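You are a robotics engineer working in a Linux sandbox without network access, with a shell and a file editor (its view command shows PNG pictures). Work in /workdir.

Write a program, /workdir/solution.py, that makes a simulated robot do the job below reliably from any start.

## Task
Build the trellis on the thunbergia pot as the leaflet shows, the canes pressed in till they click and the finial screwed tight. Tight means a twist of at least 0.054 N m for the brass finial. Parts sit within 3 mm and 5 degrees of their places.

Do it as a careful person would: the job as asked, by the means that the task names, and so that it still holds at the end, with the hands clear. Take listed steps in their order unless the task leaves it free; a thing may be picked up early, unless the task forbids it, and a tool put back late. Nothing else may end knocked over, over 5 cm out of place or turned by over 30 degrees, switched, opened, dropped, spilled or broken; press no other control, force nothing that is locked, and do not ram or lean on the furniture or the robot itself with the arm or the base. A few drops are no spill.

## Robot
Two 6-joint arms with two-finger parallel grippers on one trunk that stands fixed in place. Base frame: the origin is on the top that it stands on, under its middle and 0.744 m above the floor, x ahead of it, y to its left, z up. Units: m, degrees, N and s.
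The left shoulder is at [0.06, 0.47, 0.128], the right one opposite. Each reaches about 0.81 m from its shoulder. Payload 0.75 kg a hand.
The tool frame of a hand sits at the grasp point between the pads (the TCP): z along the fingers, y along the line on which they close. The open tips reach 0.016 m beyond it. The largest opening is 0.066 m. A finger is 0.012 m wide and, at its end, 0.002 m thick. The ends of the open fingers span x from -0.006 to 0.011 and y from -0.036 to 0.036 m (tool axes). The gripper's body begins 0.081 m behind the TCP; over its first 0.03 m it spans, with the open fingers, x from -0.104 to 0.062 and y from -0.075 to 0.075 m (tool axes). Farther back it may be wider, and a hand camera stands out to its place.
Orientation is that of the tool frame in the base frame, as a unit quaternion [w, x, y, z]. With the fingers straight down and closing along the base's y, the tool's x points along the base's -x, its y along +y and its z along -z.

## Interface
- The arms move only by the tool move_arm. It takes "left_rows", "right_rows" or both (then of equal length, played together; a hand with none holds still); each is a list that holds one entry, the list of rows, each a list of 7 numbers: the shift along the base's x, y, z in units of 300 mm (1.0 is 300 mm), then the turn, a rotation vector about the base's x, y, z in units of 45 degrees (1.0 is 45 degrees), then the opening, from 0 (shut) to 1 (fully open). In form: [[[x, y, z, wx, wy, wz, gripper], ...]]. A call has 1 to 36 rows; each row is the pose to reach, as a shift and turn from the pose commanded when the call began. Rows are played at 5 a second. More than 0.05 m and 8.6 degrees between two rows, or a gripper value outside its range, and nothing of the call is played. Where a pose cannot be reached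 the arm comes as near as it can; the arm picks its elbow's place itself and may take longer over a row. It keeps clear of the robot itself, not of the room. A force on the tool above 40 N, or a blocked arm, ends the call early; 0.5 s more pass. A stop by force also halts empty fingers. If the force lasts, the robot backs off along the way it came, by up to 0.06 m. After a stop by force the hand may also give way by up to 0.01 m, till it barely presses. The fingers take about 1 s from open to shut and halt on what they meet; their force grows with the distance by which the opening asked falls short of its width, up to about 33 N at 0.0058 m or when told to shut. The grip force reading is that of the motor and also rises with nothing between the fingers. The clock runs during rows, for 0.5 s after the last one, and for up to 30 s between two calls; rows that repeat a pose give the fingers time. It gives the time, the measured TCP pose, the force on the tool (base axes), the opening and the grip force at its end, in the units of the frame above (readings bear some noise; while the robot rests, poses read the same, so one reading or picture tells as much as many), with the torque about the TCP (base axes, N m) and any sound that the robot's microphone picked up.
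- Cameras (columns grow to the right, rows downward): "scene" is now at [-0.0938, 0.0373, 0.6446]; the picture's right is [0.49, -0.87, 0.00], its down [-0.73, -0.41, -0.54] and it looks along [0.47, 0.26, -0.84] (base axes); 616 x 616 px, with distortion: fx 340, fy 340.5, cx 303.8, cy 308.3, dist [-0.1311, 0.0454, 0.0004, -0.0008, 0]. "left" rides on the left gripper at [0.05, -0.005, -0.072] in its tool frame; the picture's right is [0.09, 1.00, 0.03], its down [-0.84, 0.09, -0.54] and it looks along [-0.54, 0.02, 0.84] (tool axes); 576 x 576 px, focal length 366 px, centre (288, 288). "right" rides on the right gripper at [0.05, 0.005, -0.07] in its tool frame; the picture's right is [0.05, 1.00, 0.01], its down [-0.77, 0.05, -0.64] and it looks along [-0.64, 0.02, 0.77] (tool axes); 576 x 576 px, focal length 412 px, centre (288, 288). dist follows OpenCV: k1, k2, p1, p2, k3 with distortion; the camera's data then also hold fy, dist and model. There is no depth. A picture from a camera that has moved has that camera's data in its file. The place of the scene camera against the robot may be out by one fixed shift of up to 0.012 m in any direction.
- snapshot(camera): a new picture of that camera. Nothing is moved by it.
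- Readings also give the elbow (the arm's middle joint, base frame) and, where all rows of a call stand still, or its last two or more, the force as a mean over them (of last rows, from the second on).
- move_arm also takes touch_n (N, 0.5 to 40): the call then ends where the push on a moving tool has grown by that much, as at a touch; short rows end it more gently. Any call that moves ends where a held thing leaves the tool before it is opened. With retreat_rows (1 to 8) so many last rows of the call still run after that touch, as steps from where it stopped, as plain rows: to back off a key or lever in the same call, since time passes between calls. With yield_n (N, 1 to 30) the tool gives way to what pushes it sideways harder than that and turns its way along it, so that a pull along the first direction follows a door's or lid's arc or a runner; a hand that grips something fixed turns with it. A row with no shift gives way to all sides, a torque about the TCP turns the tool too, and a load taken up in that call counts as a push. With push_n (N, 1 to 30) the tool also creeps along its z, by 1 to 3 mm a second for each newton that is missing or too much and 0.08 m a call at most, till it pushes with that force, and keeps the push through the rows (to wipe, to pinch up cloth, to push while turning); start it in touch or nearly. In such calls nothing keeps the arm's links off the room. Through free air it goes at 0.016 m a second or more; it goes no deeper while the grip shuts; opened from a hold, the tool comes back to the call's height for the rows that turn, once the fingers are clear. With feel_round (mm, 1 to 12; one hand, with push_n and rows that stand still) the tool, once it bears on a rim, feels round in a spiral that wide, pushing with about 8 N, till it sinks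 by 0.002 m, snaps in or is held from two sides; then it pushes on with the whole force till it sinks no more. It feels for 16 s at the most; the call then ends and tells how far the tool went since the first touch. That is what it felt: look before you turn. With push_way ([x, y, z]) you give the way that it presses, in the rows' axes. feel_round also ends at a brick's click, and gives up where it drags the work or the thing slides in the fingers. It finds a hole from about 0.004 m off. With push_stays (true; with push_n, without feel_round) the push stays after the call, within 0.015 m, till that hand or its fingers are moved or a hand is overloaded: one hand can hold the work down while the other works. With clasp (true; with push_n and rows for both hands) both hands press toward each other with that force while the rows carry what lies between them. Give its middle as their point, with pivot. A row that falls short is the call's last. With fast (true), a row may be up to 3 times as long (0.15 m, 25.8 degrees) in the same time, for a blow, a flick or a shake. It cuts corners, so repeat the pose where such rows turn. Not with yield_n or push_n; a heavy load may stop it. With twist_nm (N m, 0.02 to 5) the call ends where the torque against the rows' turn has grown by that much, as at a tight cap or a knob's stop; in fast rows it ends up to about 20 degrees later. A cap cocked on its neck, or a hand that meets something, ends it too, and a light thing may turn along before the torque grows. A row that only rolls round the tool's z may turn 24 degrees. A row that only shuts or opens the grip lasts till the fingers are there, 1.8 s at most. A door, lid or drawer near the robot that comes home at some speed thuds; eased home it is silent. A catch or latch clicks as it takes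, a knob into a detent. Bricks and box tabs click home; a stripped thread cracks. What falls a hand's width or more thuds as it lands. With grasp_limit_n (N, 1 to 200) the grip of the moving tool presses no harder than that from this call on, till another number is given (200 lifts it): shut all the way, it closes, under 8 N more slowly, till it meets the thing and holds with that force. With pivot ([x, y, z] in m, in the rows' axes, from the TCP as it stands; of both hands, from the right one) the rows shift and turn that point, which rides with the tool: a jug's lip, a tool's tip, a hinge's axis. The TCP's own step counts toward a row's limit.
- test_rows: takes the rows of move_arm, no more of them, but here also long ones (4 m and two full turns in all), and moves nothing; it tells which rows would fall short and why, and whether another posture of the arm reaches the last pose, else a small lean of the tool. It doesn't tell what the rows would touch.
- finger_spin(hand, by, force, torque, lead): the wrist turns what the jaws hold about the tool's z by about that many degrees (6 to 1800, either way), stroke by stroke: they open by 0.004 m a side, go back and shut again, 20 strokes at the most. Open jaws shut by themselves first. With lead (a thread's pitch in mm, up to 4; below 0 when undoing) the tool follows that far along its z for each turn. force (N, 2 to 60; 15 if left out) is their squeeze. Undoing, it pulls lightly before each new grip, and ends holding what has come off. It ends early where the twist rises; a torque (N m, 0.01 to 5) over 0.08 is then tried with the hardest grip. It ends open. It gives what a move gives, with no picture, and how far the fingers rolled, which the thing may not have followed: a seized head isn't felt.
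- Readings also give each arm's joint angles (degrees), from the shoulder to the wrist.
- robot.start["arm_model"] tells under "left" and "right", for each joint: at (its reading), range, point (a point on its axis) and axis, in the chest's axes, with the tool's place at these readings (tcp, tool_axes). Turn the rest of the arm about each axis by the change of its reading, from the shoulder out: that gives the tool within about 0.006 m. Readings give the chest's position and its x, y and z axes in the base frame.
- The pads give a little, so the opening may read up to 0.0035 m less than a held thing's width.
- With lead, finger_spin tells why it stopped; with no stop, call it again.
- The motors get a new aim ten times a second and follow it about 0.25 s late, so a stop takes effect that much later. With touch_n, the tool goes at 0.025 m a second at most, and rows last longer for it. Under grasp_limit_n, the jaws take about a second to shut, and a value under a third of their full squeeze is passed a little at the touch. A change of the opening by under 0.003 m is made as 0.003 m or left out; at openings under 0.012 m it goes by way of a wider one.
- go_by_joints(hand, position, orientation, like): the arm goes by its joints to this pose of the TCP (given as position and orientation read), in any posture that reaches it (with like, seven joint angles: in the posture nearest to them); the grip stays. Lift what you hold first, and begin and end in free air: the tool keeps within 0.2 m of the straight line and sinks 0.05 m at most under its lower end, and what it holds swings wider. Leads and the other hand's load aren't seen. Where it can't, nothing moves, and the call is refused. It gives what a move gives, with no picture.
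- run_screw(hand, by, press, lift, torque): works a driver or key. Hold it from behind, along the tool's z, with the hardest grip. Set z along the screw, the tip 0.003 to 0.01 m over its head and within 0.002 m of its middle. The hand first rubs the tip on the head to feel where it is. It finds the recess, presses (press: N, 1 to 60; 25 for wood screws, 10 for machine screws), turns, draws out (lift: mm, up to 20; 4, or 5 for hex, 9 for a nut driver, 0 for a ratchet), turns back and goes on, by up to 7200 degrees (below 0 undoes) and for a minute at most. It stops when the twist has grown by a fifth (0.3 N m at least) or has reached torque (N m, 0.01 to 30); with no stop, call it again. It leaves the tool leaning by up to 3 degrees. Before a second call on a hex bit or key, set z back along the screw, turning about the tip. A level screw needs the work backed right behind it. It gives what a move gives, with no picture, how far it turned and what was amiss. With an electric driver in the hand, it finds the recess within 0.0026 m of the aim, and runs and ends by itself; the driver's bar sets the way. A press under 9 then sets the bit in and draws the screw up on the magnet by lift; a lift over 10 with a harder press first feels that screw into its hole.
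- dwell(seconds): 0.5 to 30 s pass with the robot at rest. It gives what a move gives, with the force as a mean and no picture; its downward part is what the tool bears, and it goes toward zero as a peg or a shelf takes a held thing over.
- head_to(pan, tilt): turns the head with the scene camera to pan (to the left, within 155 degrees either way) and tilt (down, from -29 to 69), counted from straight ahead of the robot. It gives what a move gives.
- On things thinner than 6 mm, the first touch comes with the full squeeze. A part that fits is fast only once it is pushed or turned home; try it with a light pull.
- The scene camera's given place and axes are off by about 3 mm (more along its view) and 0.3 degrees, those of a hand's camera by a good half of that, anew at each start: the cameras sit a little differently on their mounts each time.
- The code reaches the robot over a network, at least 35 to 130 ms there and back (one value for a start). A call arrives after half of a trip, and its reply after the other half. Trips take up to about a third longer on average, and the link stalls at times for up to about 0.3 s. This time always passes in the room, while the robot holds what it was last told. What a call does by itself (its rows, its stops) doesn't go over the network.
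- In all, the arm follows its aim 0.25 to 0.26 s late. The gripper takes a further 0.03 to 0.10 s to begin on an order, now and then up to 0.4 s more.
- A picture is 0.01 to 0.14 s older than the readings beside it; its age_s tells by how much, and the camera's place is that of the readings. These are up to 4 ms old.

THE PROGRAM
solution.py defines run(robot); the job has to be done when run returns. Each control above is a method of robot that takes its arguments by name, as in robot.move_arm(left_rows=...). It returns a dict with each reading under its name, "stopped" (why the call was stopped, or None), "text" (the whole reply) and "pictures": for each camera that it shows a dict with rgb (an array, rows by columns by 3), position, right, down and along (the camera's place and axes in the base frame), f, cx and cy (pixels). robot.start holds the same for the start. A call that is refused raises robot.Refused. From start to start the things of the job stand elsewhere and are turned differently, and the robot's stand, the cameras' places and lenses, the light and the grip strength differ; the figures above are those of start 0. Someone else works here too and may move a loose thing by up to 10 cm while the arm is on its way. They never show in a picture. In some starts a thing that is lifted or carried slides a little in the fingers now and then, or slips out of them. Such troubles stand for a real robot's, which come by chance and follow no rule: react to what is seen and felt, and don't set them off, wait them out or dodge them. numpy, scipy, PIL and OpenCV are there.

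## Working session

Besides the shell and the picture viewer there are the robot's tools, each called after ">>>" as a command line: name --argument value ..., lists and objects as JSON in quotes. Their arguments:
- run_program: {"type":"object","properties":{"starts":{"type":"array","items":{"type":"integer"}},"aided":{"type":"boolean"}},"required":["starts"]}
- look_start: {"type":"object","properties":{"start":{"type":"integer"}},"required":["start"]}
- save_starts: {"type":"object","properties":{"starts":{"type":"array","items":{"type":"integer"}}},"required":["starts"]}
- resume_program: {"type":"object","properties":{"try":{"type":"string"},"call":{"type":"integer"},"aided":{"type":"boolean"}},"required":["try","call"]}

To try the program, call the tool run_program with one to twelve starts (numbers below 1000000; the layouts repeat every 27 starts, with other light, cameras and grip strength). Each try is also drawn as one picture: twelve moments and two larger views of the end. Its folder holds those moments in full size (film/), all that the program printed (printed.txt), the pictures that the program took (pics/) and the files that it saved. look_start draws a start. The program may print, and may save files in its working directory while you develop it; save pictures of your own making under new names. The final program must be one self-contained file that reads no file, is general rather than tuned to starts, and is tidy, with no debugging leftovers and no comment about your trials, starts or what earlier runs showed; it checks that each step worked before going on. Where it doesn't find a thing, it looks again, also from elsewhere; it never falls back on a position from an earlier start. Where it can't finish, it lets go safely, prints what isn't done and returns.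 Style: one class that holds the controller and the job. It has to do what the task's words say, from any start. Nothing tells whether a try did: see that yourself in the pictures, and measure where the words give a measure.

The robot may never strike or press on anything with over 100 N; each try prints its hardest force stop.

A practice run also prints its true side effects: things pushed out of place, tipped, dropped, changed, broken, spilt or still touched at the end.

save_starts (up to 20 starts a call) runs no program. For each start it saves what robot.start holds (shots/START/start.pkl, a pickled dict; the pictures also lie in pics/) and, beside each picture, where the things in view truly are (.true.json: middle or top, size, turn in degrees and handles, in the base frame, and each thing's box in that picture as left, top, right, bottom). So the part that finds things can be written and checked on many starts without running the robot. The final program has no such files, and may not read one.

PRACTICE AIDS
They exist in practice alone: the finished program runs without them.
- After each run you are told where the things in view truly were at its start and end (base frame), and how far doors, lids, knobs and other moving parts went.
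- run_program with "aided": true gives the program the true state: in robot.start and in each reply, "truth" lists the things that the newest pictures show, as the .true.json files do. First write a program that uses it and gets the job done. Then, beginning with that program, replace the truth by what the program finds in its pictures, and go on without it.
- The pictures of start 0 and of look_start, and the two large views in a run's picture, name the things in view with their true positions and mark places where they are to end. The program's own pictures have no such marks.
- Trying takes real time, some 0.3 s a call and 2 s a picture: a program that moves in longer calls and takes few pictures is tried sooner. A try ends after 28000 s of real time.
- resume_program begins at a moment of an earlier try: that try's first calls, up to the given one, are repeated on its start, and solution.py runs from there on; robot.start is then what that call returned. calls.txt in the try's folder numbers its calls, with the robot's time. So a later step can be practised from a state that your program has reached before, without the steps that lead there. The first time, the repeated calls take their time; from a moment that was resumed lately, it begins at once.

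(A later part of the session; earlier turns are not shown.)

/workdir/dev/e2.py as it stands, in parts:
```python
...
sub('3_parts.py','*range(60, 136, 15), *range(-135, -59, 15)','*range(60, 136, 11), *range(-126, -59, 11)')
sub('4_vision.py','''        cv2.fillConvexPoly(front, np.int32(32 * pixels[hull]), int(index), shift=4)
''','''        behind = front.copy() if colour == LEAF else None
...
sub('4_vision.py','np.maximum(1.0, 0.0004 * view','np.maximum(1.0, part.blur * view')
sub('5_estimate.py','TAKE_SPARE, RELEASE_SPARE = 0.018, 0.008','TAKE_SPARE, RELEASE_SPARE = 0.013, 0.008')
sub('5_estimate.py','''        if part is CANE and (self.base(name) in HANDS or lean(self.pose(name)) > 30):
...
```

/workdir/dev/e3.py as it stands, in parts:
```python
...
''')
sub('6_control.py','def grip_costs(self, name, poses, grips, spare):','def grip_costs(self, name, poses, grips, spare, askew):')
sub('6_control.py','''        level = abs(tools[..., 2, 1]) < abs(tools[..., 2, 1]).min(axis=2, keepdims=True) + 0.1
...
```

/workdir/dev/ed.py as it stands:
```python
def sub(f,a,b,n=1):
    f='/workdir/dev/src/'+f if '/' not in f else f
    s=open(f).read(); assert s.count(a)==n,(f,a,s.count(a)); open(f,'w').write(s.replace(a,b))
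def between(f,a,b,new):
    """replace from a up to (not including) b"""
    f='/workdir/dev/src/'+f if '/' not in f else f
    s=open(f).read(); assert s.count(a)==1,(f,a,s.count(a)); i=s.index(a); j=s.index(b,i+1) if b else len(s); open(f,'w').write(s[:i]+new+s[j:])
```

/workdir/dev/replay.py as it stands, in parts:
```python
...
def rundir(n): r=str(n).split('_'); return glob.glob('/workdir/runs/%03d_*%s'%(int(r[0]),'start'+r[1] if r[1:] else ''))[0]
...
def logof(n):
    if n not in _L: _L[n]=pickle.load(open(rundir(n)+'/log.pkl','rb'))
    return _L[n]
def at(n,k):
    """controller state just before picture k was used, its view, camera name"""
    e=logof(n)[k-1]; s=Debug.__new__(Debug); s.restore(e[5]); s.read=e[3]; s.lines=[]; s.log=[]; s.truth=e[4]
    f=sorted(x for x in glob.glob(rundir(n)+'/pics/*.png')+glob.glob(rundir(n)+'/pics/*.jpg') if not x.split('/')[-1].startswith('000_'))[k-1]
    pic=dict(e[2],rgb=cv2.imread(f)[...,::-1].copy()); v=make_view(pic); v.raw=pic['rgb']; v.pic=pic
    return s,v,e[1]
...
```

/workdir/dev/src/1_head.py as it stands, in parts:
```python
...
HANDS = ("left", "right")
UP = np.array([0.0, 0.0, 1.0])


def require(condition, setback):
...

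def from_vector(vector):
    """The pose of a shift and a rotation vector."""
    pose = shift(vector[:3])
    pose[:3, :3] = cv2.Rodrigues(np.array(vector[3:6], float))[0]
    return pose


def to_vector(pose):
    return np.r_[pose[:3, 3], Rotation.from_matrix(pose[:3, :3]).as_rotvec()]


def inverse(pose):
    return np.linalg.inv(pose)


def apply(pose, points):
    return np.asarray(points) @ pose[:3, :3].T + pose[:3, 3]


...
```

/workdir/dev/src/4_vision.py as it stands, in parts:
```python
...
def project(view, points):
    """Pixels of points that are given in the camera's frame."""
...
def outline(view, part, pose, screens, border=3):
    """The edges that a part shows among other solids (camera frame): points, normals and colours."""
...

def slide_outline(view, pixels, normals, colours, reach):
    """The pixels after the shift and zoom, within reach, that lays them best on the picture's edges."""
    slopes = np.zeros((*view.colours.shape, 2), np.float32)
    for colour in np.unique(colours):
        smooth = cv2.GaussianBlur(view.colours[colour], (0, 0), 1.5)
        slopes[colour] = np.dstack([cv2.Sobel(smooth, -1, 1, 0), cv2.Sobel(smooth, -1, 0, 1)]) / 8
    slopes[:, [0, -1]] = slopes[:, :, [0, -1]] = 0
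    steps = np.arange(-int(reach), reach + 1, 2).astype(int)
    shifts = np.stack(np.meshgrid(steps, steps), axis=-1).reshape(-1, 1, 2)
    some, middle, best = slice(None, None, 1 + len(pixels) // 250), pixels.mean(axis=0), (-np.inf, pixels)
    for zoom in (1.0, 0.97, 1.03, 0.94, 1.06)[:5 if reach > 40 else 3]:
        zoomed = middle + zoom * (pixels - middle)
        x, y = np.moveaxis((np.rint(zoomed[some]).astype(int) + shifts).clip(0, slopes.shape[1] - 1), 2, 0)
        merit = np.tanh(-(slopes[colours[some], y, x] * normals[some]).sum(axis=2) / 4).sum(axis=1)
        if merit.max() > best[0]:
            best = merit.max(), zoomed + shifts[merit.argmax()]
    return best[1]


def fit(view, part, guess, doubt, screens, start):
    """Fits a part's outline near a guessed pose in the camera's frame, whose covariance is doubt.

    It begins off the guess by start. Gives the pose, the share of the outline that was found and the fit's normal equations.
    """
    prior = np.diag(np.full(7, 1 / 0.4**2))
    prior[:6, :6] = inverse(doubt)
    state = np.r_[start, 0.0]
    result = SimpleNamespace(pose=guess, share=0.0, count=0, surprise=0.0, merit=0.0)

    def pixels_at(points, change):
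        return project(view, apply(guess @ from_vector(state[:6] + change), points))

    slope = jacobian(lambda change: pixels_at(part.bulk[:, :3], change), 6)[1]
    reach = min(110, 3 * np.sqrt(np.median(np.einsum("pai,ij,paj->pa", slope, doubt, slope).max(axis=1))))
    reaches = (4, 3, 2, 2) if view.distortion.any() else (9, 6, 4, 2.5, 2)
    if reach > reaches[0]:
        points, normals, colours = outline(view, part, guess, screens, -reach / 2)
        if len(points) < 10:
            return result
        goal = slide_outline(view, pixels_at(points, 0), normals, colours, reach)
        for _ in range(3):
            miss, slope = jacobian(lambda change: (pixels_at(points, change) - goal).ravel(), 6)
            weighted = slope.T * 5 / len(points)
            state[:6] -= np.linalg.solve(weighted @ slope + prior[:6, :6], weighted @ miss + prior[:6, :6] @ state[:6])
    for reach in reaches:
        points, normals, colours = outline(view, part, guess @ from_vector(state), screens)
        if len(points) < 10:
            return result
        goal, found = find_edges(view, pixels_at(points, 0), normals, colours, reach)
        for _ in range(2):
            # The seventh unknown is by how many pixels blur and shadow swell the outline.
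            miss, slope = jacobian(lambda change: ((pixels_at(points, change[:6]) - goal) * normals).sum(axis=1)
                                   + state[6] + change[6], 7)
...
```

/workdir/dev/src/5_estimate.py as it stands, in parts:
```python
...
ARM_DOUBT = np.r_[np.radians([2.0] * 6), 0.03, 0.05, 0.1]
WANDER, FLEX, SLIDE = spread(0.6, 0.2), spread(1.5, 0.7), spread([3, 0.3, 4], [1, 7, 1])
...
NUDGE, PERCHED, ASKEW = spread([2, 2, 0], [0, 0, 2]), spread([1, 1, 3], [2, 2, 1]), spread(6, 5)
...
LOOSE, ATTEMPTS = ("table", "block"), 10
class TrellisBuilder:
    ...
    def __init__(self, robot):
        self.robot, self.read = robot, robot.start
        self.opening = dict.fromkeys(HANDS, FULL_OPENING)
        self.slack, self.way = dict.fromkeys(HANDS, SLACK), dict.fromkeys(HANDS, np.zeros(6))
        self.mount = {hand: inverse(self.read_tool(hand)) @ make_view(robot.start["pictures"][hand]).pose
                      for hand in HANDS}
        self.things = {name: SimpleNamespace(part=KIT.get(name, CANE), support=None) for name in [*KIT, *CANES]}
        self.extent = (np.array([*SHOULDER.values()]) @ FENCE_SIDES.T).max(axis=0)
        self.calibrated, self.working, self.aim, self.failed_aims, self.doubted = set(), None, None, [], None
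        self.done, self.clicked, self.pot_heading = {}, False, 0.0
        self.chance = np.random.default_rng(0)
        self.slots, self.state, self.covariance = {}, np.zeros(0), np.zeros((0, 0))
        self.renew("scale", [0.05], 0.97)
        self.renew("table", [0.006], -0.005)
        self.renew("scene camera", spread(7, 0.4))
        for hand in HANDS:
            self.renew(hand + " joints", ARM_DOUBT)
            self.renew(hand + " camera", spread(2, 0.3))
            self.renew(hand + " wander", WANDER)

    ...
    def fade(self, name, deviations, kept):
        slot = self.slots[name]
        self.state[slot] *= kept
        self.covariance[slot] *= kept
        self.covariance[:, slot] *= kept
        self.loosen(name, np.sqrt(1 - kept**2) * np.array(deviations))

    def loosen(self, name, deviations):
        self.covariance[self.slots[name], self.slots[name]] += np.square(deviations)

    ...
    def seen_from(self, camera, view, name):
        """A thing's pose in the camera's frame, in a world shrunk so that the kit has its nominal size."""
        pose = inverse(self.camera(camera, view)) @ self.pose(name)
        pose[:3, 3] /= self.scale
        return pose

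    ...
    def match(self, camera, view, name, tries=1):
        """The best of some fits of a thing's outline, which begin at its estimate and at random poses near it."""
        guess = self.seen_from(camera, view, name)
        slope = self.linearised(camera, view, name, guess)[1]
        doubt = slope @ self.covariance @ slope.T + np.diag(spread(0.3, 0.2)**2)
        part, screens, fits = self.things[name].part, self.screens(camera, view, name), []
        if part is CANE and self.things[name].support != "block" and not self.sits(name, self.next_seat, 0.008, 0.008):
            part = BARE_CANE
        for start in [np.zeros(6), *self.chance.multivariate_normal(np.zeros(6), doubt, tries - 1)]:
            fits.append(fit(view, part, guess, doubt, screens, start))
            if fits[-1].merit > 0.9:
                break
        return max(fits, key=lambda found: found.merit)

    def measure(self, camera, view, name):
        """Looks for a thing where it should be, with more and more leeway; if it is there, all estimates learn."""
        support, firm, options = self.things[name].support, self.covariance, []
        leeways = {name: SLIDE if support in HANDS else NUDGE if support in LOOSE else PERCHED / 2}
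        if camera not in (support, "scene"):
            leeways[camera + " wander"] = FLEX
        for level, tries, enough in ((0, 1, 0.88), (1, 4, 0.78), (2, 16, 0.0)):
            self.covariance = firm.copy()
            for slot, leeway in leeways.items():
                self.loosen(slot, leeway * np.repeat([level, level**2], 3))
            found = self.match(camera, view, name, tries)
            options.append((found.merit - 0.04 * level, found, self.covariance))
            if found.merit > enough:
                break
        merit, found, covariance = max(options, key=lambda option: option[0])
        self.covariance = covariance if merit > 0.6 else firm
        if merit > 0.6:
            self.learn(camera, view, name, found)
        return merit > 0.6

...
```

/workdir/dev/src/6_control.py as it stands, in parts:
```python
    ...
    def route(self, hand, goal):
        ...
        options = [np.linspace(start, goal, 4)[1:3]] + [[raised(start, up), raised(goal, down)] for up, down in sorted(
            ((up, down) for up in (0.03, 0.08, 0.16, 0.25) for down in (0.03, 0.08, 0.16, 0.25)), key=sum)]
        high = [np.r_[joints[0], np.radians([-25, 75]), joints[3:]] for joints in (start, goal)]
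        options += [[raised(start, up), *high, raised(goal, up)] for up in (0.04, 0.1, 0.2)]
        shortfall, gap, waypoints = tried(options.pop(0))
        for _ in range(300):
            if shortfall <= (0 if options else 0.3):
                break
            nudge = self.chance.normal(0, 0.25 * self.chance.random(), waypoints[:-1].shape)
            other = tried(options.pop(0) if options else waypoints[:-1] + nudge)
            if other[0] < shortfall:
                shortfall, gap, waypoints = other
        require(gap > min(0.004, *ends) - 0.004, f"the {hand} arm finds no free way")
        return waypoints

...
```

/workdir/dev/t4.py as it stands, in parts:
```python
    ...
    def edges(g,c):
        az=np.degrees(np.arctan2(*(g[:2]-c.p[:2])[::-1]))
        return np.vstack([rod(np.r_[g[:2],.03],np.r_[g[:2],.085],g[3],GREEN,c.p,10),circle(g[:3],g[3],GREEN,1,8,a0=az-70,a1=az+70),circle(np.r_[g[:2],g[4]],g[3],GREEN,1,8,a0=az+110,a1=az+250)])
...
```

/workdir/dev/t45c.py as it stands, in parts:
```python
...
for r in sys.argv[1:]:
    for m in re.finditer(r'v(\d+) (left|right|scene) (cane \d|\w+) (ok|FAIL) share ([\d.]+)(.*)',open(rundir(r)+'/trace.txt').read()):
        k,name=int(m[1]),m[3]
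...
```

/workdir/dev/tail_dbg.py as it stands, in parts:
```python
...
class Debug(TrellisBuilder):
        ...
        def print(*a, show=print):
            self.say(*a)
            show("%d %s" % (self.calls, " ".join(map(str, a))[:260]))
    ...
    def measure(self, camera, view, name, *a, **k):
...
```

View /workdir/dev/m0.png

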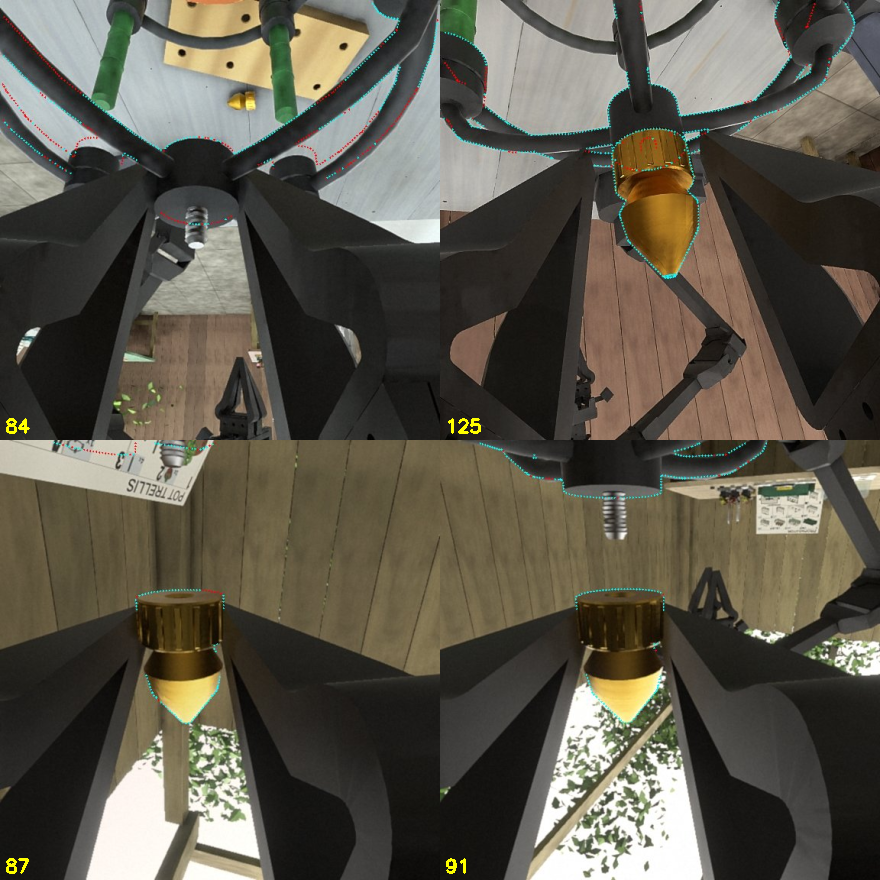

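```bash
cd /workdir/dev
cat > t48.py <<'E'
"""benchmark: recover a perturbed estimate"""
from replay import *
import re,time,collections
rng=np.random.default_rng(1); R=collections.defaultdict(list); T=time.time()
rate={'cane':.06,'pot':.12,'hoop':.25,'crown':.12,'finial':.2,'block':0}
for r in sys.argv[1:]:
    for m in re.finditer(r'v(\d+) (left|right) (cane \d|\w+) ok share ([\d.]+)',open(rundir(r)+'/trace.txt').read()):
        k,name=int(m[1]),m[3]; u,z=rng.random(),rng.normal(size=(2,3,9)).clip(-2,2)
        if k>100: continue
        sup=pickle.loads(logof(r)[k-1][5])['things'][name]['support']; held=sup in HANDS
        if not sup or u>(1 if k<=2 else rate[name.split()[0]]*(3 if held and 'cane' not in name else 1)): continue
        b,v,c=at(r,k); b.loosen(name,SLIDE/3 if held else NUDGE); b.say=b.draw=lambda *a:0
        if not b.measure(c,v,name) or b.last.merit<.75: continue
        bulk=b.things[name].part.bulk[:,:3]; ref=apply(b.seen_from(c,v,name),bulk); st,cov=b.state.copy(),b.covariance.copy()
        for level in (1,2):
            b.state,b.covariance=st.copy(),cov.copy(); w=np.repeat([level,level**2],3)*(1,.7)[level-1]
            if k<=2: b.fade(c+' joints',ARM_DOUBT,0); b.state=st.copy(); b.state[b.slots[c+' joints']]+=ARM_DOUBT*z[level-1,2]
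            else:
                b.state[b.slots[name]]+=z[level-1,0,:6]*w*(SLIDE if held else NUDGE if sup in LOOSE else PERCHED/2)
                if not held: b.state[b.slots[c+' wander']]+=z[level-1,1,:6]*w*FLEX
            t=time.time(); ok=b.measure(c,v,name); e=np.linalg.norm(apply(b.seen_from(c,v,name),bulk)-ref,axis=1).max()*1e3
            R[name.split()[0]+'H'*held+'C'*(k<=2),level].append((ok and e<2.5,ok and e>=2.5,time.time()-t))
for k in sorted(R):
    a=np.array(R[k]); print('%s%d %d/%d wrong %d %.1fs'%(*k,a[:,0].sum(),len(a),a[:,1].sum(),a[:,2].mean()),end=' | ')
print()
E
export OMP_NUM_THREADS=1; python3 t48.py 26_12 26_13 26_24 25_5 25_20
python3 - <<'E'
from ed import *
between('1_head.py','def from_vector','def inverse','''def from_vector(vector):
    """The pose after a shift and a turn (a rotation vector) that are made together."""
    half = cv2.Rodrigues(np.array(vector[3:6], float) / 2)[0]
    pose = np.eye(4)
    pose[:3, :3], pose[:3, 3] = half @ half, half @ vector[:3]
    return pose


def to_vector(pose):
    rotation = Rotation.from_matrix(pose[:3, :3]).as_rotvec()
    return np.r_[pose[:3, 3] @ cv2.Rodrigues(rotation / 2)[0], rotation]


''')
between('4_vision.py','def slide_outline','def fit(','''def hunt(view, edges, guess, start, doubt, reach):
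    """The change of a guessed pose that lays edges best on the picture's, by a random search from coarse to fine."""
    points, normals, colours = (column[::1 + len(column) // 130] for column in edges)
    changes, root = np.array([start]), np.linalg.cholesky(doubt)
    slopes = np.zeros((*view.colours.shape, 2), np.float32)
    for width in np.geomspace(1, 4 / reach, 2 + int(np.log2(reach / 4))):
        blur = np.clip(reach * width / 10, 1.2, 6)
        for colour in np.unique(colours):
            smooth = cv2.GaussianBlur(view.colours[colour], (0, 0), blur) * blur / 48
            slopes[colour, 1:-1, 1:-1] = np.dstack([cv2.Sobel(smooth, -1, 1, 0), cv2.Sobel(smooth, -1, 0, 1)])[1:-1, 1:-1]
        offspring = np.repeat(changes, int(500 + 30 * reach * width) // len(changes), axis=0)
        changes = np.vstack([changes, offspring + width * CHANCE.normal(size=offspring.shape) @ root.T])
        half = Rotation.from_rotvec(changes[:, 3:] / 2).inv().as_matrix()
        pixels = project(view, apply(guess, (points @ half + changes[:, None, :3]) @ half))
        x, y = np.moveaxis(np.rint(pixels).astype(int).clip(0, slopes.shape[1] - 1), 2, 0)
        merit = np.tanh(-np.einsum("spa,pa->sp", slopes[colours, y, x], normals)).mean(axis=1)
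        changes = changes[np.argsort(((changes @ inverse(root).T)**2).sum(axis=1) / 300 - merit)[:25]]
    return changes[0]


''')
between('4_vision.py','        points, normals, colours = outline(view, part, guess, screens, -reach / 2)','    for reach in reaches:','''        edges = outline(view, part, guess @ from_vector(start), screens, -reach / 4)
        if len(edges[0]) < 10:
            return result
        state[:6] = hunt(view, edges, guess, start, doubt, reach)
''')
sub('1_head.py','UP = np.array([0.0, 0.0, 1.0])\n','UP = np.array([0.0, 0.0, 1.0])\nCHANCE = np.random.default_rng(0)\n')
sub('5_estimate.py','        self.chance = np.random.default_rng(0)\n','')
sub('5_estimate.py','self.chance.multivariate_normal(np.zeros(6), doubt, tries - 1)','CHANCE.multivariate_normal(np.zeros(6), doubt / 2, tries - 1)')
sub('6_control.py','self.chance','CHANCE',2)
sub('5_estimate.py','(1, 4, 0.78), (2, 16, 0.0)','(1, 2, 0.78), (2, 6, 0.0)')
sub('5_estimate.py','found.merit - 0.04 * level','found.merit - level * (0.02 + 2 / (1 + found.count))')
E
./build.sh tail_dbg.py;  python3 t48.py 26_12 26_13 26_24 25_5 25_20
```

```text
Still running in the background as job /tmp/bash_jobs.1000/a3f4aa0a9d59 (pid 3522).
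```

```bash
cat /tmp/bash_jobs.1000/a3f4aa0a9d59/stdout; tail -5 /tmp/bash_jobs.1000/a3f4aa0a9d59/stderr
```

```text
cane1 11/11 wrong 0 0.2s | cane2 11/11 wrong 0 0.5s | caneH1 7/8 wrong 1 1.4s | caneH2 5/8 wrong 2 3.4s | crown1 2/2 wrong 0 0.6s | crown2 2/2 wrong 0 2.6s | crownH1 4/6 wrong 0 10.9s | crownH2 2/6 wrong 0 11.6s | finial1 3/3 wrong 0 0.2s | finial2 3/3 wrong 0 0.6s | finialH1 3/7 wrong 4 1.4s | finialH2 2/7 wrong 4 2.7s | hoop1 25/29 wrong 4 0.9s | hoop2 18/29 wrong 9 2.8s | hoopH1 8/12 wrong 4 3.9s | hoopH2 2/12 wrong 8 11.6s | pot1 29/29 wrong 0 0.4s | pot2 23/29 wrong 5 2.5s | potC1 4/4 wrong 0 3.7s | potC2 4/4 wrong 0 0.6s | 
cane1 11/11 wrong 0 0.2s | cane2 11/11 wrong 0 0.3s | caneH1 7/8 wrong 1 0.5s | caneH2 7/8 wrong 1 0.4s | crown1 2/2 wrong 0 0.4s | crown2 2/2 wrong 0 1.6s | crownH1 6/6 wrong 0 0.5s | crownH2 6/6 wrong 0 0.8s | finial1 3/3 wrong 0 0.3s | finial2 3/3 wrong 0 0.4s | finialH1 6/7 wrong 1 0.6s | finialH2 5/7 wrong 2 0.8s | hoop1 27/29 wrong 1 0.5s | hoop2 17/29 wrong 11 0.9s | hoopH1 10/12 wrong 2 0.4s | hoopH2 6/12 wrong 6 0.7s | pot1 29/29 wrong 0 0.3s | pot2 22/29 wrong 5 0.9s | potC1 4/4 wrong 0 0.4s | potC2 4/4 wrong 0 0.2s | 
```

```bash
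cd /workdir/dev && wc -l src/* && cat build.sh
```

```text
   80 src/1_head.py
  108 src/2_arm.py
  176 src/3_parts.py
  209 src/4_vision.py
  232 src/5_estimate.py
  239 src/6_control.py
  114 src/7_survey.py
  304 src/8_job.py
 1462 total
#!/bin/bash
# usage: build.sh [tail files...]  -> /workdir/solution.py ; always also writes dev/lib.py (no tail)
cd /workdir/dev
cat src/[0-9]_*.py > lib.py
cat lib.py "$@" > ../solution.py
python3 -c "import ast;ast.parse(open('../solution.py').read())"
```

```bash
cd /workdir/dev && cat src/1_* src/2_* src/3_*
```

```text
"""Builds the pot trellis: four canes, the hoop, four more canes, the crown, the finial.

The scene camera finds the parts roughly. The hand cameras then fit the parts' outlines, which
gives their exact places and also calibrates the arms. Lengths are in metres and angles in degrees,
but for joints and rotation vectors (radians). Poses are 4 x 4 matrices in the base frame.
"""
from contextlib import suppress
from types import SimpleNamespace

import cv2
import numpy as np
from scipy.ndimage import map_coordinates
from scipy.optimize import linear_sum_assignment
from scipy.spatial.distance import cdist
from scipy.spatial.transform import Rotation

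HANDS = ("left", "right")
UP = np.array([0.0, 0.0, 1.0])
CHANCE = np.random.default_rng(0)


def require(condition, setback):
    if not condition:
        raise RuntimeError(setback)


# ---------------------------------------------------------------- poses

def shift(*xyz):
    pose = np.eye(4)
    pose[:3, 3] = np.hstack(xyz)
    return pose


def turn(axis, degrees):
    pose = np.eye(4)
    pose[:3, :3] = Rotation.from_euler(axis, degrees, degrees=True).as_matrix()
    return pose


def from_vector(vector):
    """The pose after a shift and a turn (a rotation vector) that are made together."""
    half = cv2.Rodrigues(np.array(vector[3:6], float) / 2)[0]
    pose = np.eye(4)
    pose[:3, :3], pose[:3, 3] = half @ half, half @ vector[:3]
    return pose


def to_vector(pose):
    rotation = Rotation.from_matrix(pose[:3, :3]).as_rotvec()
    return np.r_[pose[:3, 3] @ cv2.Rodrigues(rotation / 2)[0], rotation]


def inverse(pose):
    return np.linalg.inv(pose)


def apply(pose, points):
    return np.asarray(points) @ pose[:3, :3].T + pose[:3, 3]


def heading(vector):
    return np.degrees(np.arctan2(vector[1], vector[0]))


def lean(pose):
    """The angle between a pose's z and the vertical."""
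    return np.degrees(np.arccos(np.clip(pose[2, 2], -1, 1)))


def jacobian(function, size):
    value = function(np.zeros(size))
    return value, np.stack([(function(1e-6 * e) - value) / 1e-6 for e in np.eye(size)], axis=-1)


def from_above(tilt):
    """A tool that points down, its fingers tilted toward x and its camera on the other side."""
    return turn("y", 180 - tilt)


# ---------------------------------------------------------------- the arms

SIDE = {"left": -1, "right": 1}
SHOULDER = {"left": np.array([0.06, 0.47, 0.128]), "right": np.array([0.06, -0.47, 0.128])}
UPPER_ARM, FOREARM, HAND_LENGTH = np.array([0.06, 0.0, 0.3]), 0.3, 0.2
JOINT_LOW = np.radians([-170, -98, 33, -115, 14, -166])
JOINT_HIGH = np.radians([170, 67, 173, 115, 123, 166])
FULL_OPENING, FINGER_REACH, PAD_MIDDLE = 0.066, 0.016, 0.0025
CAMERA_IN_TOOL, SIGHT_LINE = np.array([0.05, 0.0, -0.072]), np.array([-0.37, 0.0, 0.93])
LIMB_RADII = [0.04] * 3 + [0.05] * 3 + [0.042] * 5
MAST = [[0, 0, 0.058, -1, 0.053], [0, 0, 0.038, -1, 0.085]] + [[0.04 - 0.37 * z, 0, 0.018, z - 0.02, z + 0.02]
                                                               for z in np.arange(0.1, 0.6, 0.04)]
ARM_BASES = [[x, y, radius, -1, top] for y in (0.47, -0.47)
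             for x, radius, top in ((0.06, 0.118, 0.082), (0.06, 0.06, 0.177), (-0.06, 0.06, 0.102))]


def rotations(axis, angles):
    matrices, a, b = np.zeros((len(angles), 3, 3)), (axis + 1) % 3, (axis + 2) % 3
    matrices[:, axis, axis] = 1
    matrices[:, a, a] = matrices[:, b, b] = np.cos(angles)
    matrices[:, b, a], matrices[:, a, b] = np.sin(angles), -np.sin(angles)
    return matrices


def forward(hand, joints):
    """Tool poses, and points along upper arm and forearm, for rows of six joint angles."""
    q, side = np.atleast_2d(joints), SIDE[hand]
    upper = rotations(2, side * q[:, 0]) @ rotations(1, q[:, 1])
    lower = upper @ rotations(1, q[:, 2])
    limbs = ([SHOULDER[hand] + length * upper[:, :, 2] for length in np.linspace(0.15, UPPER_ARM[2], 4)]
             + [SHOULDER[hand] + upper @ UPPER_ARM + length * lower[:, :, 2] for length in np.linspace(0, FOREARM, 7)])
    axes = lower @ rotations(2, side * q[:, 3]) @ rotations(1, q[:, 4]) @ rotations(2, side * q[:, 5])
    tools = np.tile(np.eye(4), (len(q), 1, 1))
    tools[:, :3, :3], tools[:, :3, 3] = axes, limbs[-1] + HAND_LENGTH * axes[:, :, 2]
    return tools, np.stack(limbs, axis=1)


def backward(hand, tools):
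    """Rows of joint angles for tool poses; out of reach, the elbow lies beyond its limit."""
    tools, side = np.reshape(tools, (-1, 4, 4)), SIDE[hand]
    wrist = tools[:, :3, 3] - HAND_LENGTH * tools[:, :3, 2] - SHOULDER[hand]
    span, upper = np.linalg.norm(wrist, axis=1), np.linalg.norm(UPPER_ARM)
    crook = np.arctan2(UPPER_ARM[0], UPPER_ARM[2])
    bend = np.arccos(np.clip((span**2 - upper**2 - FOREARM**2) / (2 * upper * FOREARM), -1, 1))
    swing = np.arctan2(wrist[:, 1], wrist[:, 0])
    pitch = (np.arctan2(np.hypot(wrist[:, 0], wrist[:, 1]), wrist[:, 2])
             - np.arctan2(FOREARM * np.sin(bend), upper + FOREARM * np.cos(bend)))
    rest = np.swapaxes(rotations(2, swing) @ rotations(1, pitch + bend), 1, 2) @ tools[:, :3, :3]
    return np.stack([side * swing, pitch - crook, bend + crook, side * np.arctan2(rest[:, 1, 2], rest[:, 0, 2]),
                     np.arccos(np.clip(rest[:, 2, 2], -1, 1)),
                     side * np.arctan2(rest[:, 2, 1], -rest[:, 2, 0])], axis=1)


def margins(joints):
    """The degrees that each row of joint angles has left to the nearest limit."""
    return np.degrees(np.minimum(joints - JOINT_LOW, JOINT_HIGH - joints).min(axis=-1))


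def joint_errors(joints, errors):
    """True less read joint angles, given six offsets and three sags under gravity."""
    q = np.atleast_2d(joints)
    hand = HAND_LENGTH / 2 * (np.sin(q[:, 1] + q[:, 2]) * np.cos(q[:, 4])
                              + np.cos(q[:, 1] + q[:, 2]) * np.cos(q[:, 3]) * np.sin(q[:, 4]))
    forearm = hand + FOREARM * np.sin(q[:, 1] + q[:, 2])
    arm = forearm + UPPER_ARM[2] * np.sin(q[:, 1]) + UPPER_ARM[0] * np.cos(q[:, 1])
    change = np.tile(errors[:6], (len(q), 1))
    change[:, [1, 2, 4]] += errors[6:9] * np.c_[arm, forearm, hand]
    return change


def between(hand, start, end, step=0.03, angle=7.0):
    """Rows of joint angles from just after start to end, in steps that the tool can take."""
    tools = forward(hand, np.linspace(start, end, 9))[0]
    shifts = np.linalg.norm(np.diff(tools[:, :3, 3], axis=0), axis=1)
    turns = Rotation.from_matrix(tools[1:, :3, :3] @ np.swapaxes(tools[:-1, :3, :3], 1, 2)).magnitude()
    count = int(8 * max(shifts.max() / step, np.degrees(turns.max()) / angle)) + 1
    return np.linspace(start, end, count + 1)[1:]


def finger_hulls(opening):
    """The corners of both fingers in the tool frame."""
    sections = ((FINGER_REACH + 0.001, (-0.0065, 0.0075), (0, 0.003)), (-0.045, (-0.009, 0.028), (0.003, 0.04)))
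    return [np.array([[x, side * (opening / 2 + y), z] for z, xs, ys in sections for x in xs for y in ys])
            for side in (-1, 1)]


def hand_balls(opening):
    """Balls (x, y, z, radius) in the tool frame that cover fingers, rail, camera, housing and wrist."""
    fingers = [[x, side * (opening / 2 + y), z, radius] for side in (-1, 1) for x, y, z, radius in
               ((0.001, 0.001, 0.011, 0.005), (0.002, 0.003, -0.002, 0.009), (0.003, 0.007, -0.02, 0.014),
                (-0.006, 0.013, -0.04, 0.013), (0.013, 0.013, -0.04, 0.013),
                (-0.012, 0.02, -0.062, 0.015), (0.019, 0.02, -0.062, 0.015))]
    rail = [[x, y, -0.094, 0.019] for x in (-0.014, 0.014) for y in np.linspace(-0.062, 0.062, 6)]
    return np.array(fingers + rail + [[*CAMERA_IN_TOOL, 0.015], [-0.085, 0, -0.118, 0.034], [-0.05, 0, -0.135, 0.028],
                                      [0, 0, -0.14, 0.042]])


def gaps(points, posts):
    """For each point, its least gap to upright posts (x, y, radius, bottom, top)."""
    least = []
    for chunk in np.array_split(points.reshape(-1, 3), 1 + points.size // 3000):
        beside = cdist(chunk[:, :2], posts[:, :2]) - posts[:, 2]
        above = np.maximum(chunk[:, 2:] - posts[:, 4], posts[:, 3] - chunk[:, 2:])
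        outside = np.sqrt(np.maximum(beside, 0)**2 + np.maximum(above, 0)**2)
        least.append((outside + np.minimum(np.maximum(beside, above), 0)).min(axis=1))
    return np.concatenate(least).reshape(points.shape[:-1])


# ---------------------------------------------------------------- the parts
# Each part's frame lies in the middle of its foot, z up, with sockets on its x and y axes.
# The whole kit comes a few percent larger or smaller; that scale is measured at run time.

CLAY, GREEN, IRON, BRASS, PALE, BRIGHT, ROBOT, LEAF = range(8)
SOCKET_CIRCLE, SOCKET_TOP, RIM_RADIUS, RIM_TOP, SOIL_TOP = 0.0676, 0.087, 0.0882, 0.0855, 0.075
PLANT_RADIUS, PLANT_TOP = 0.047, 0.186
CANE_LENGTH, CANE_RADIUS, SPIGOT = 0.087, 0.0059, 0.0145
BLOCK_SIZE = np.array([0.1, 0.22, 0.021])
HOOP_HEIGHT, BOSS_RADIUS, CUP_DEPTH = 0.0313, 0.0106, 0.0124
HUB_RADIUS, HUB_TOP, STUD_TOP = 0.0117, 0.0543, 0.0645
FINIAL_RADIUS, FINIAL_LENGTH, THREAD, PITCH, TIGHT = 0.012, 0.0399, 0.0058, 0.001, 0.054
TWIST = 1.4 * TIGHT
STOREY = CANE_LENGTH - SPIGOT - CUP_DEPTH
QUARTERS = np.array([[1.0, 0.0], [0.0, 1.0], [-1.0, 0.0], [0.0, -1.0]])
SOCKETS = SOCKET_CIRCLE * QUARTERS
BLOCK_HOLES = np.array([[x, y, 0.006] for x in (-0.03, 0.03) for y in (-0.09, -0.03, 0.03, 0.09)])


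def around(count):
    angles = 2 * np.pi * np.arange(count) / count
    return np.stack([np.cos(angles), np.sin(angles), np.zeros(count)], axis=1)


def cone(a, b, radius_a, radius_b, colour):
    """A convex solid between two circles, as (corners, colour)."""
    a, b = np.array(a, float), np.array(b, float)
    across = np.linalg.svd([b - a])[2][1:]
    spokes = 1.005 * around(24)[:, :2] @ across
    return np.vstack([a + radius_a * spokes, b + radius_b * spokes]), colour


def lathe(profile, colour, at=(0, 0)):
    return [cone((*at, z0), (*at, z1), r0, r1, colour) for (z0, r0), (z1, r1) in zip(profile, profile[1:])]


def wire(points, radius):
    return [cone(a, b, radius, radius, IRON) for a, b in zip(points, points[1:])]


def ring(height):
    points = SOCKET_CIRCLE * 1.002 * around(32) + height * UP
    return wire(np.vstack([points, points[:1]]), 0.0035)


def placed(solids, pose):
    return [(apply(pose, corners), colour) for corners, colour in solids]


def rim(at, height, radius, colour, count):
    """Rows (point, tangent, outward, colour) along the edge of an upper face; below 0 the radius is a hole's."""
    spokes = around(count)
    return np.c_[np.r_[at, height] + abs(radius) * spokes, np.cross(UP, spokes), np.sign(radius) * spokes,
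                 np.full(count, colour)]


def balls(points, radius):
    return [(*point, radius) for point in points]


def marks_around(bulk, rest):
    """Pairs of points, one in a part that rests so and one in the air level beside it."""
    centres, radii = apply(rest, bulk[:, :3]), bulk[:, 3]
    inside = np.repeat(centres, 8, axis=0)
    outside = inside + ((radii + 0.007)[:, None, None] * around(8)).reshape(-1, 3)
    free = (np.linalg.norm(outside[:, None, :2] - centres[:, :2], axis=2) > radii + 0.005).all(axis=1)
    return np.stack([inside, outside], axis=1)[free]


def marks_along(corners, gap):
    """Pairs of points, just inside and just outside a rectangle's edges."""
    marks = []
    for a, b, c in zip(corners, np.roll(corners, -1, axis=0), np.roll(corners, -2, axis=0)):
        inward = gap * (c - b) / np.linalg.norm(c - b)
        marks += [(point + inward, point - inward) for point in np.linspace(a, b, 10)[1:-1]]
    return np.array(marks)


def grip(hold, tilt, facing=0, depth=0.0, cost=0.0, aside=PAD_MIDDLE):
    """A way to hold a part: the point between the pads, and the tool's pose from there."""
    return SimpleNamespace(hold=np.array(hold), cost=cost + abs(tilt) / 20,
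                           tool=turn("z", facing) @ from_above(tilt) @ shift(-aside, 0, -depth))


def lying(radius, length):
    """The pose of a round part that lies along x, its middle over the origin."""
    return shift(-length / 2, 0, radius) @ turn("y", 90)


def model(colour, solids, bulk, rims=(), rest=np.eye(4), marks=None, **more):
    """A part: its looks (solids, rims), balls that fill its bulk, how it rests and the marks it is found by."""
    bulk = np.array(bulk)
    return SimpleNamespace(colour=colour, solids=solids, bulk=bulk, rims=np.vstack([np.zeros((0, 10)), *rims]),
                           rest=rest, marks=marks_around(bulk, rest) if marks is None else marks,
                           **{"sizes": (1,), "contrast": 25, "sure": 0.65, "blur": 0.0004, **more})


POT = model(
    CLAY, [], [(0, 0, top - radius, radius) for radius, top in
               ((RIM_RADIUS, SOCKET_TOP), (PLANT_RADIUS, 0.15), (0.027, PLANT_TOP))],
    [rim((0, 0), RIM_TOP, RIM_RADIUS, CLAY, 100), rim((0, 0), RIM_TOP, -0.0822, BRIGHT, 100)]
    + [rim(at, SOCKET_TOP, radius, BRIGHT, count) for at in SOCKETS for radius, count in ((0.0105, 24), (-0.00415, 14))],
    marks=np.array([(0.0855 * way, 0.074 * way) for way in around(32) if abs(way).max() < 0.95]
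                   + [(at + 0.0075 * way, at + 0.02 * way) for at in SOCKET_CIRCLE * around(4) for way in around(8)
                      if way @ at < 0.01]) + RIM_TOP * UP,
    sizes=(0.96, 1, 1.04), headings=range(0, 90, 6))
POT_BODY = lathe([(0, 0.066), (RIM_TOP, RIM_RADIUS)], CLAY)
PLANT = lathe([(0.09, 0.03), (0.125, PLANT_RADIUS), (PLANT_TOP - 0.008, 0.036)], LEAF)
CANE = model(
    GREEN, lathe([(0.0151, CANE_RADIUS), (CANE_LENGTH - 0.0038, CANE_RADIUS), (CANE_LENGTH, 0.003)], GREEN)
    + [solid for z in (0.033, 0.058) for solid in lathe([(z - 0.0012, 0.0065), (z + 0.0012, 0.0065)], GREEN)],
    balls(np.outer(np.linspace(CANE_RADIUS, CANE_LENGTH - CANE_RADIUS, 6), UP), CANE_RADIUS),
    rest=lying(0.0065, CANE_LENGTH), headings=range(0, 360, 10), width=2 * CANE_RADIUS, spins=range(0, 360, 15),
    grips=[grip(0.07 * UP, tilt, depth=0.002) for tilt in (0, 10, 20, 30, 40)]
    + [grip(0.066 * UP, side * tilt, depth=0.0125, cost=2) for side in (1, -1) for tilt in (45, 60, 75, 90)])
BARE_CANE = model(GREEN, CANE.solids + lathe([(0, 0.0025), (0.0008, 0.0041), (0.0151, 0.0041)], PALE), CANE.bulk)
HOOP = model(
    IRON, ring(0.0197) + [solid for at in SOCKETS for solid in
                          lathe([(0, BOSS_RADIUS), (HOOP_HEIGHT, BOSS_RADIUS)], IRON, at)
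                          + lathe([(0.0116, 0.0113), (0.0136, 0.0113)], IRON, at)],
    balls([(*at, z) for at in SOCKETS for z in (BOSS_RADIUS, HOOP_HEIGHT - BOSS_RADIUS)], BOSS_RADIUS)
    + balls(SOCKET_CIRCLE * around(24) + 0.0197 * UP, 0.0045),
    [rim(at, HOOP_HEIGHT - 0.0012, -0.0038, BRIGHT, 14) for at in SOCKETS],
    headings=range(0, 90, 9), width=2 * BOSS_RADIUS, spins=range(0, 360, 90),
    grips=[grip((SOCKET_CIRCLE, 0, 0.024), tilt, facing) for tilt in (0, 15, 30) for facing in (90, -90)])
CROWN_ARM = ((SOCKET_CIRCLE, 0.022), (0.0611, 0.0355), (0.045, 0.043), (0.025, 0.0461), (0.008, 0.046))
CROWN = model(
    IRON, ring(0.0143) + lathe([(0.0381, HUB_RADIUS), (HUB_TOP, HUB_RADIUS)], IRON)
    + [solid for way in QUARTERS for solid in wire([(*(radius * way), z) for radius, z in CROWN_ARM], 0.0027)
       + lathe([(0, BOSS_RADIUS), (0.0198, BOSS_RADIUS), (0.0243, 0.0059)], IRON, SOCKET_CIRCLE * way)],
    balls([(*at, BOSS_RADIUS) for at in SOCKETS], BOSS_RADIUS) + balls(SOCKET_CIRCLE * around(24) + 0.0143 * UP, 0.0045)
    + balls([(*(radius * way), z) for way in QUARTERS for radius, z in CROWN_ARM[1:4]], 0.004)
    + [(0, 0, HUB_TOP - HUB_RADIUS, HUB_RADIUS), (0, 0, STUD_TOP - 0.003, 0.003)],
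    headings=range(0, 90, 9), sure=0.8, width=2 * HUB_RADIUS, spins=range(0, 360, 90),
    grips=[grip(0.047 * UP, tilt, 45, 0.007) for tilt in (0, 10, 20, 30)])
FINIAL = model(
    BRASS, lathe([(0, FINIAL_RADIUS), (0.0119, FINIAL_RADIUS)], BRASS)
    + lathe([(0.0119, 0.0069), (0.0203, 0.01165), (0.028, 0.0101), (FINIAL_LENGTH, 0.0017)], BRASS),
    balls(np.outer([0.011, 0.024], UP), 0.011) + [(0, 0, FINIAL_LENGTH - 0.005, 0.005)],
    [rim((0, 0), FINIAL_LENGTH, 0.0017, BRASS, 24)],
    rest=lying(FINIAL_RADIUS, FINIAL_LENGTH), headings=range(0, 360, 15), width=2 * FINIAL_RADIUS,
    contrast=55, blur=0.0005, spins=range(0, 360, 10),
    # Near a tilt of 30 degrees the camera sees the held finial end-on, which tells little.
    grips=[grip(0.012 * UP, tilt, depth=0.009, cost=6 * np.exp(-((tilt - 30) / 30)**2))
           for tilt in (0, *range(50, 131, 10), *range(-122, -41, 10))]
    + [grip(0.006 * UP, tilt, depth=0.0105, cost=2) for tilt in (75, 90, 105, 115, -105, -115)])
SCREWING_GRIPS = [grip(0.014 * UP, tilt, depth=0.008, cost=tilt / 12, aside=0) for tilt in range(0, 61, 5)]
BLOCK_FACE = np.array([[-0.5, -0.5, 1], [0.5, -0.5, 1], [0.5, 0.5, 1], [-0.5, 0.5, 1]]) * BLOCK_SIZE
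BLOCK = model(
    BRASS, [(np.vstack([BLOCK_FACE, BLOCK_FACE * [1, 1, 0]]), BRASS)],
    balls([(x, y, BLOCK_SIZE[2] - 0.029) for x in (-0.025, 0.025) for y in np.linspace(-0.086, 0.086, 6)], 0.029),
    marks=marks_along(BLOCK_FACE, 0.008), headings=range(0, 180, 4))
CARD = np.array([[0, -0.215, 0], [0, 0.215, 0], [0.155, 0.215, 0.27], [0.155, -0.215, 0.27]])
LEAFLET = model(
    BRIGHT, [(CARD, BRIGHT)],
    balls([(0.03 + 0.57 * z, y, z) for z in (0, 0.06, 0.13, 0.2, 0.26) for y in np.linspace(-0.2, 0.2, 9)], 0.035),
    marks=marks_along(CARD, 0.011), sizes=(0.92, 0.97, 1.02, 1.07), headings=range(-70, 70, 4), sure=0.78)
KIT = {"pot": POT, "block": BLOCK, "leaflet": LEAFLET, "crown": CROWN, "hoop": HOOP, "finial": FINIAL}
STACK, CANES = ["pot", "hoop", "crown"], [f"cane {number}" for number in range(8)]


def seat_for(title, part, support, place, depth, short, force):
    """Where a part ends on its support. It meets it at depth above there, and a push of force takes it short of there."""
    return SimpleNamespace(title=title, part=part, support=support, place=np.array(place), depth=depth, short=short,
                           force=force, guides=STACK[:STACK.index(support) + 1][-2:])


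CANE_SEATS = [seat_for(f"the {count} cane in the {support}", CANE, support, (*at, top - SPIGOT), SPIGOT, 0.004, 10)
              for support, top in (("pot", SOCKET_TOP), ("hoop", HOOP_HEIGHT))
              for count, at in zip(("first", "second", "third", "fourth"), SOCKETS)]
HOOP_SEAT = seat_for("the hoop on the canes", HOOP, "pot", (SOCKET_TOP + STOREY) * UP, CUP_DEPTH, 0.001, 12)
CROWN_SEAT = seat_for("the crown on the canes", CROWN, "hoop", (HOOP_HEIGHT + STOREY) * UP, CUP_DEPTH, 0.001, 12)
FINIAL_SEAT = seat_for("the finial on the crown", FINIAL, "crown", HUB_TOP * UP, STUD_TOP - HUB_TOP, 0.005, 4)
SEATS = [*CANE_SEATS[:4], HOOP_SEAT, *CANE_SEATS[4:], CROWN_SEAT, FINIAL_SEAT]
```

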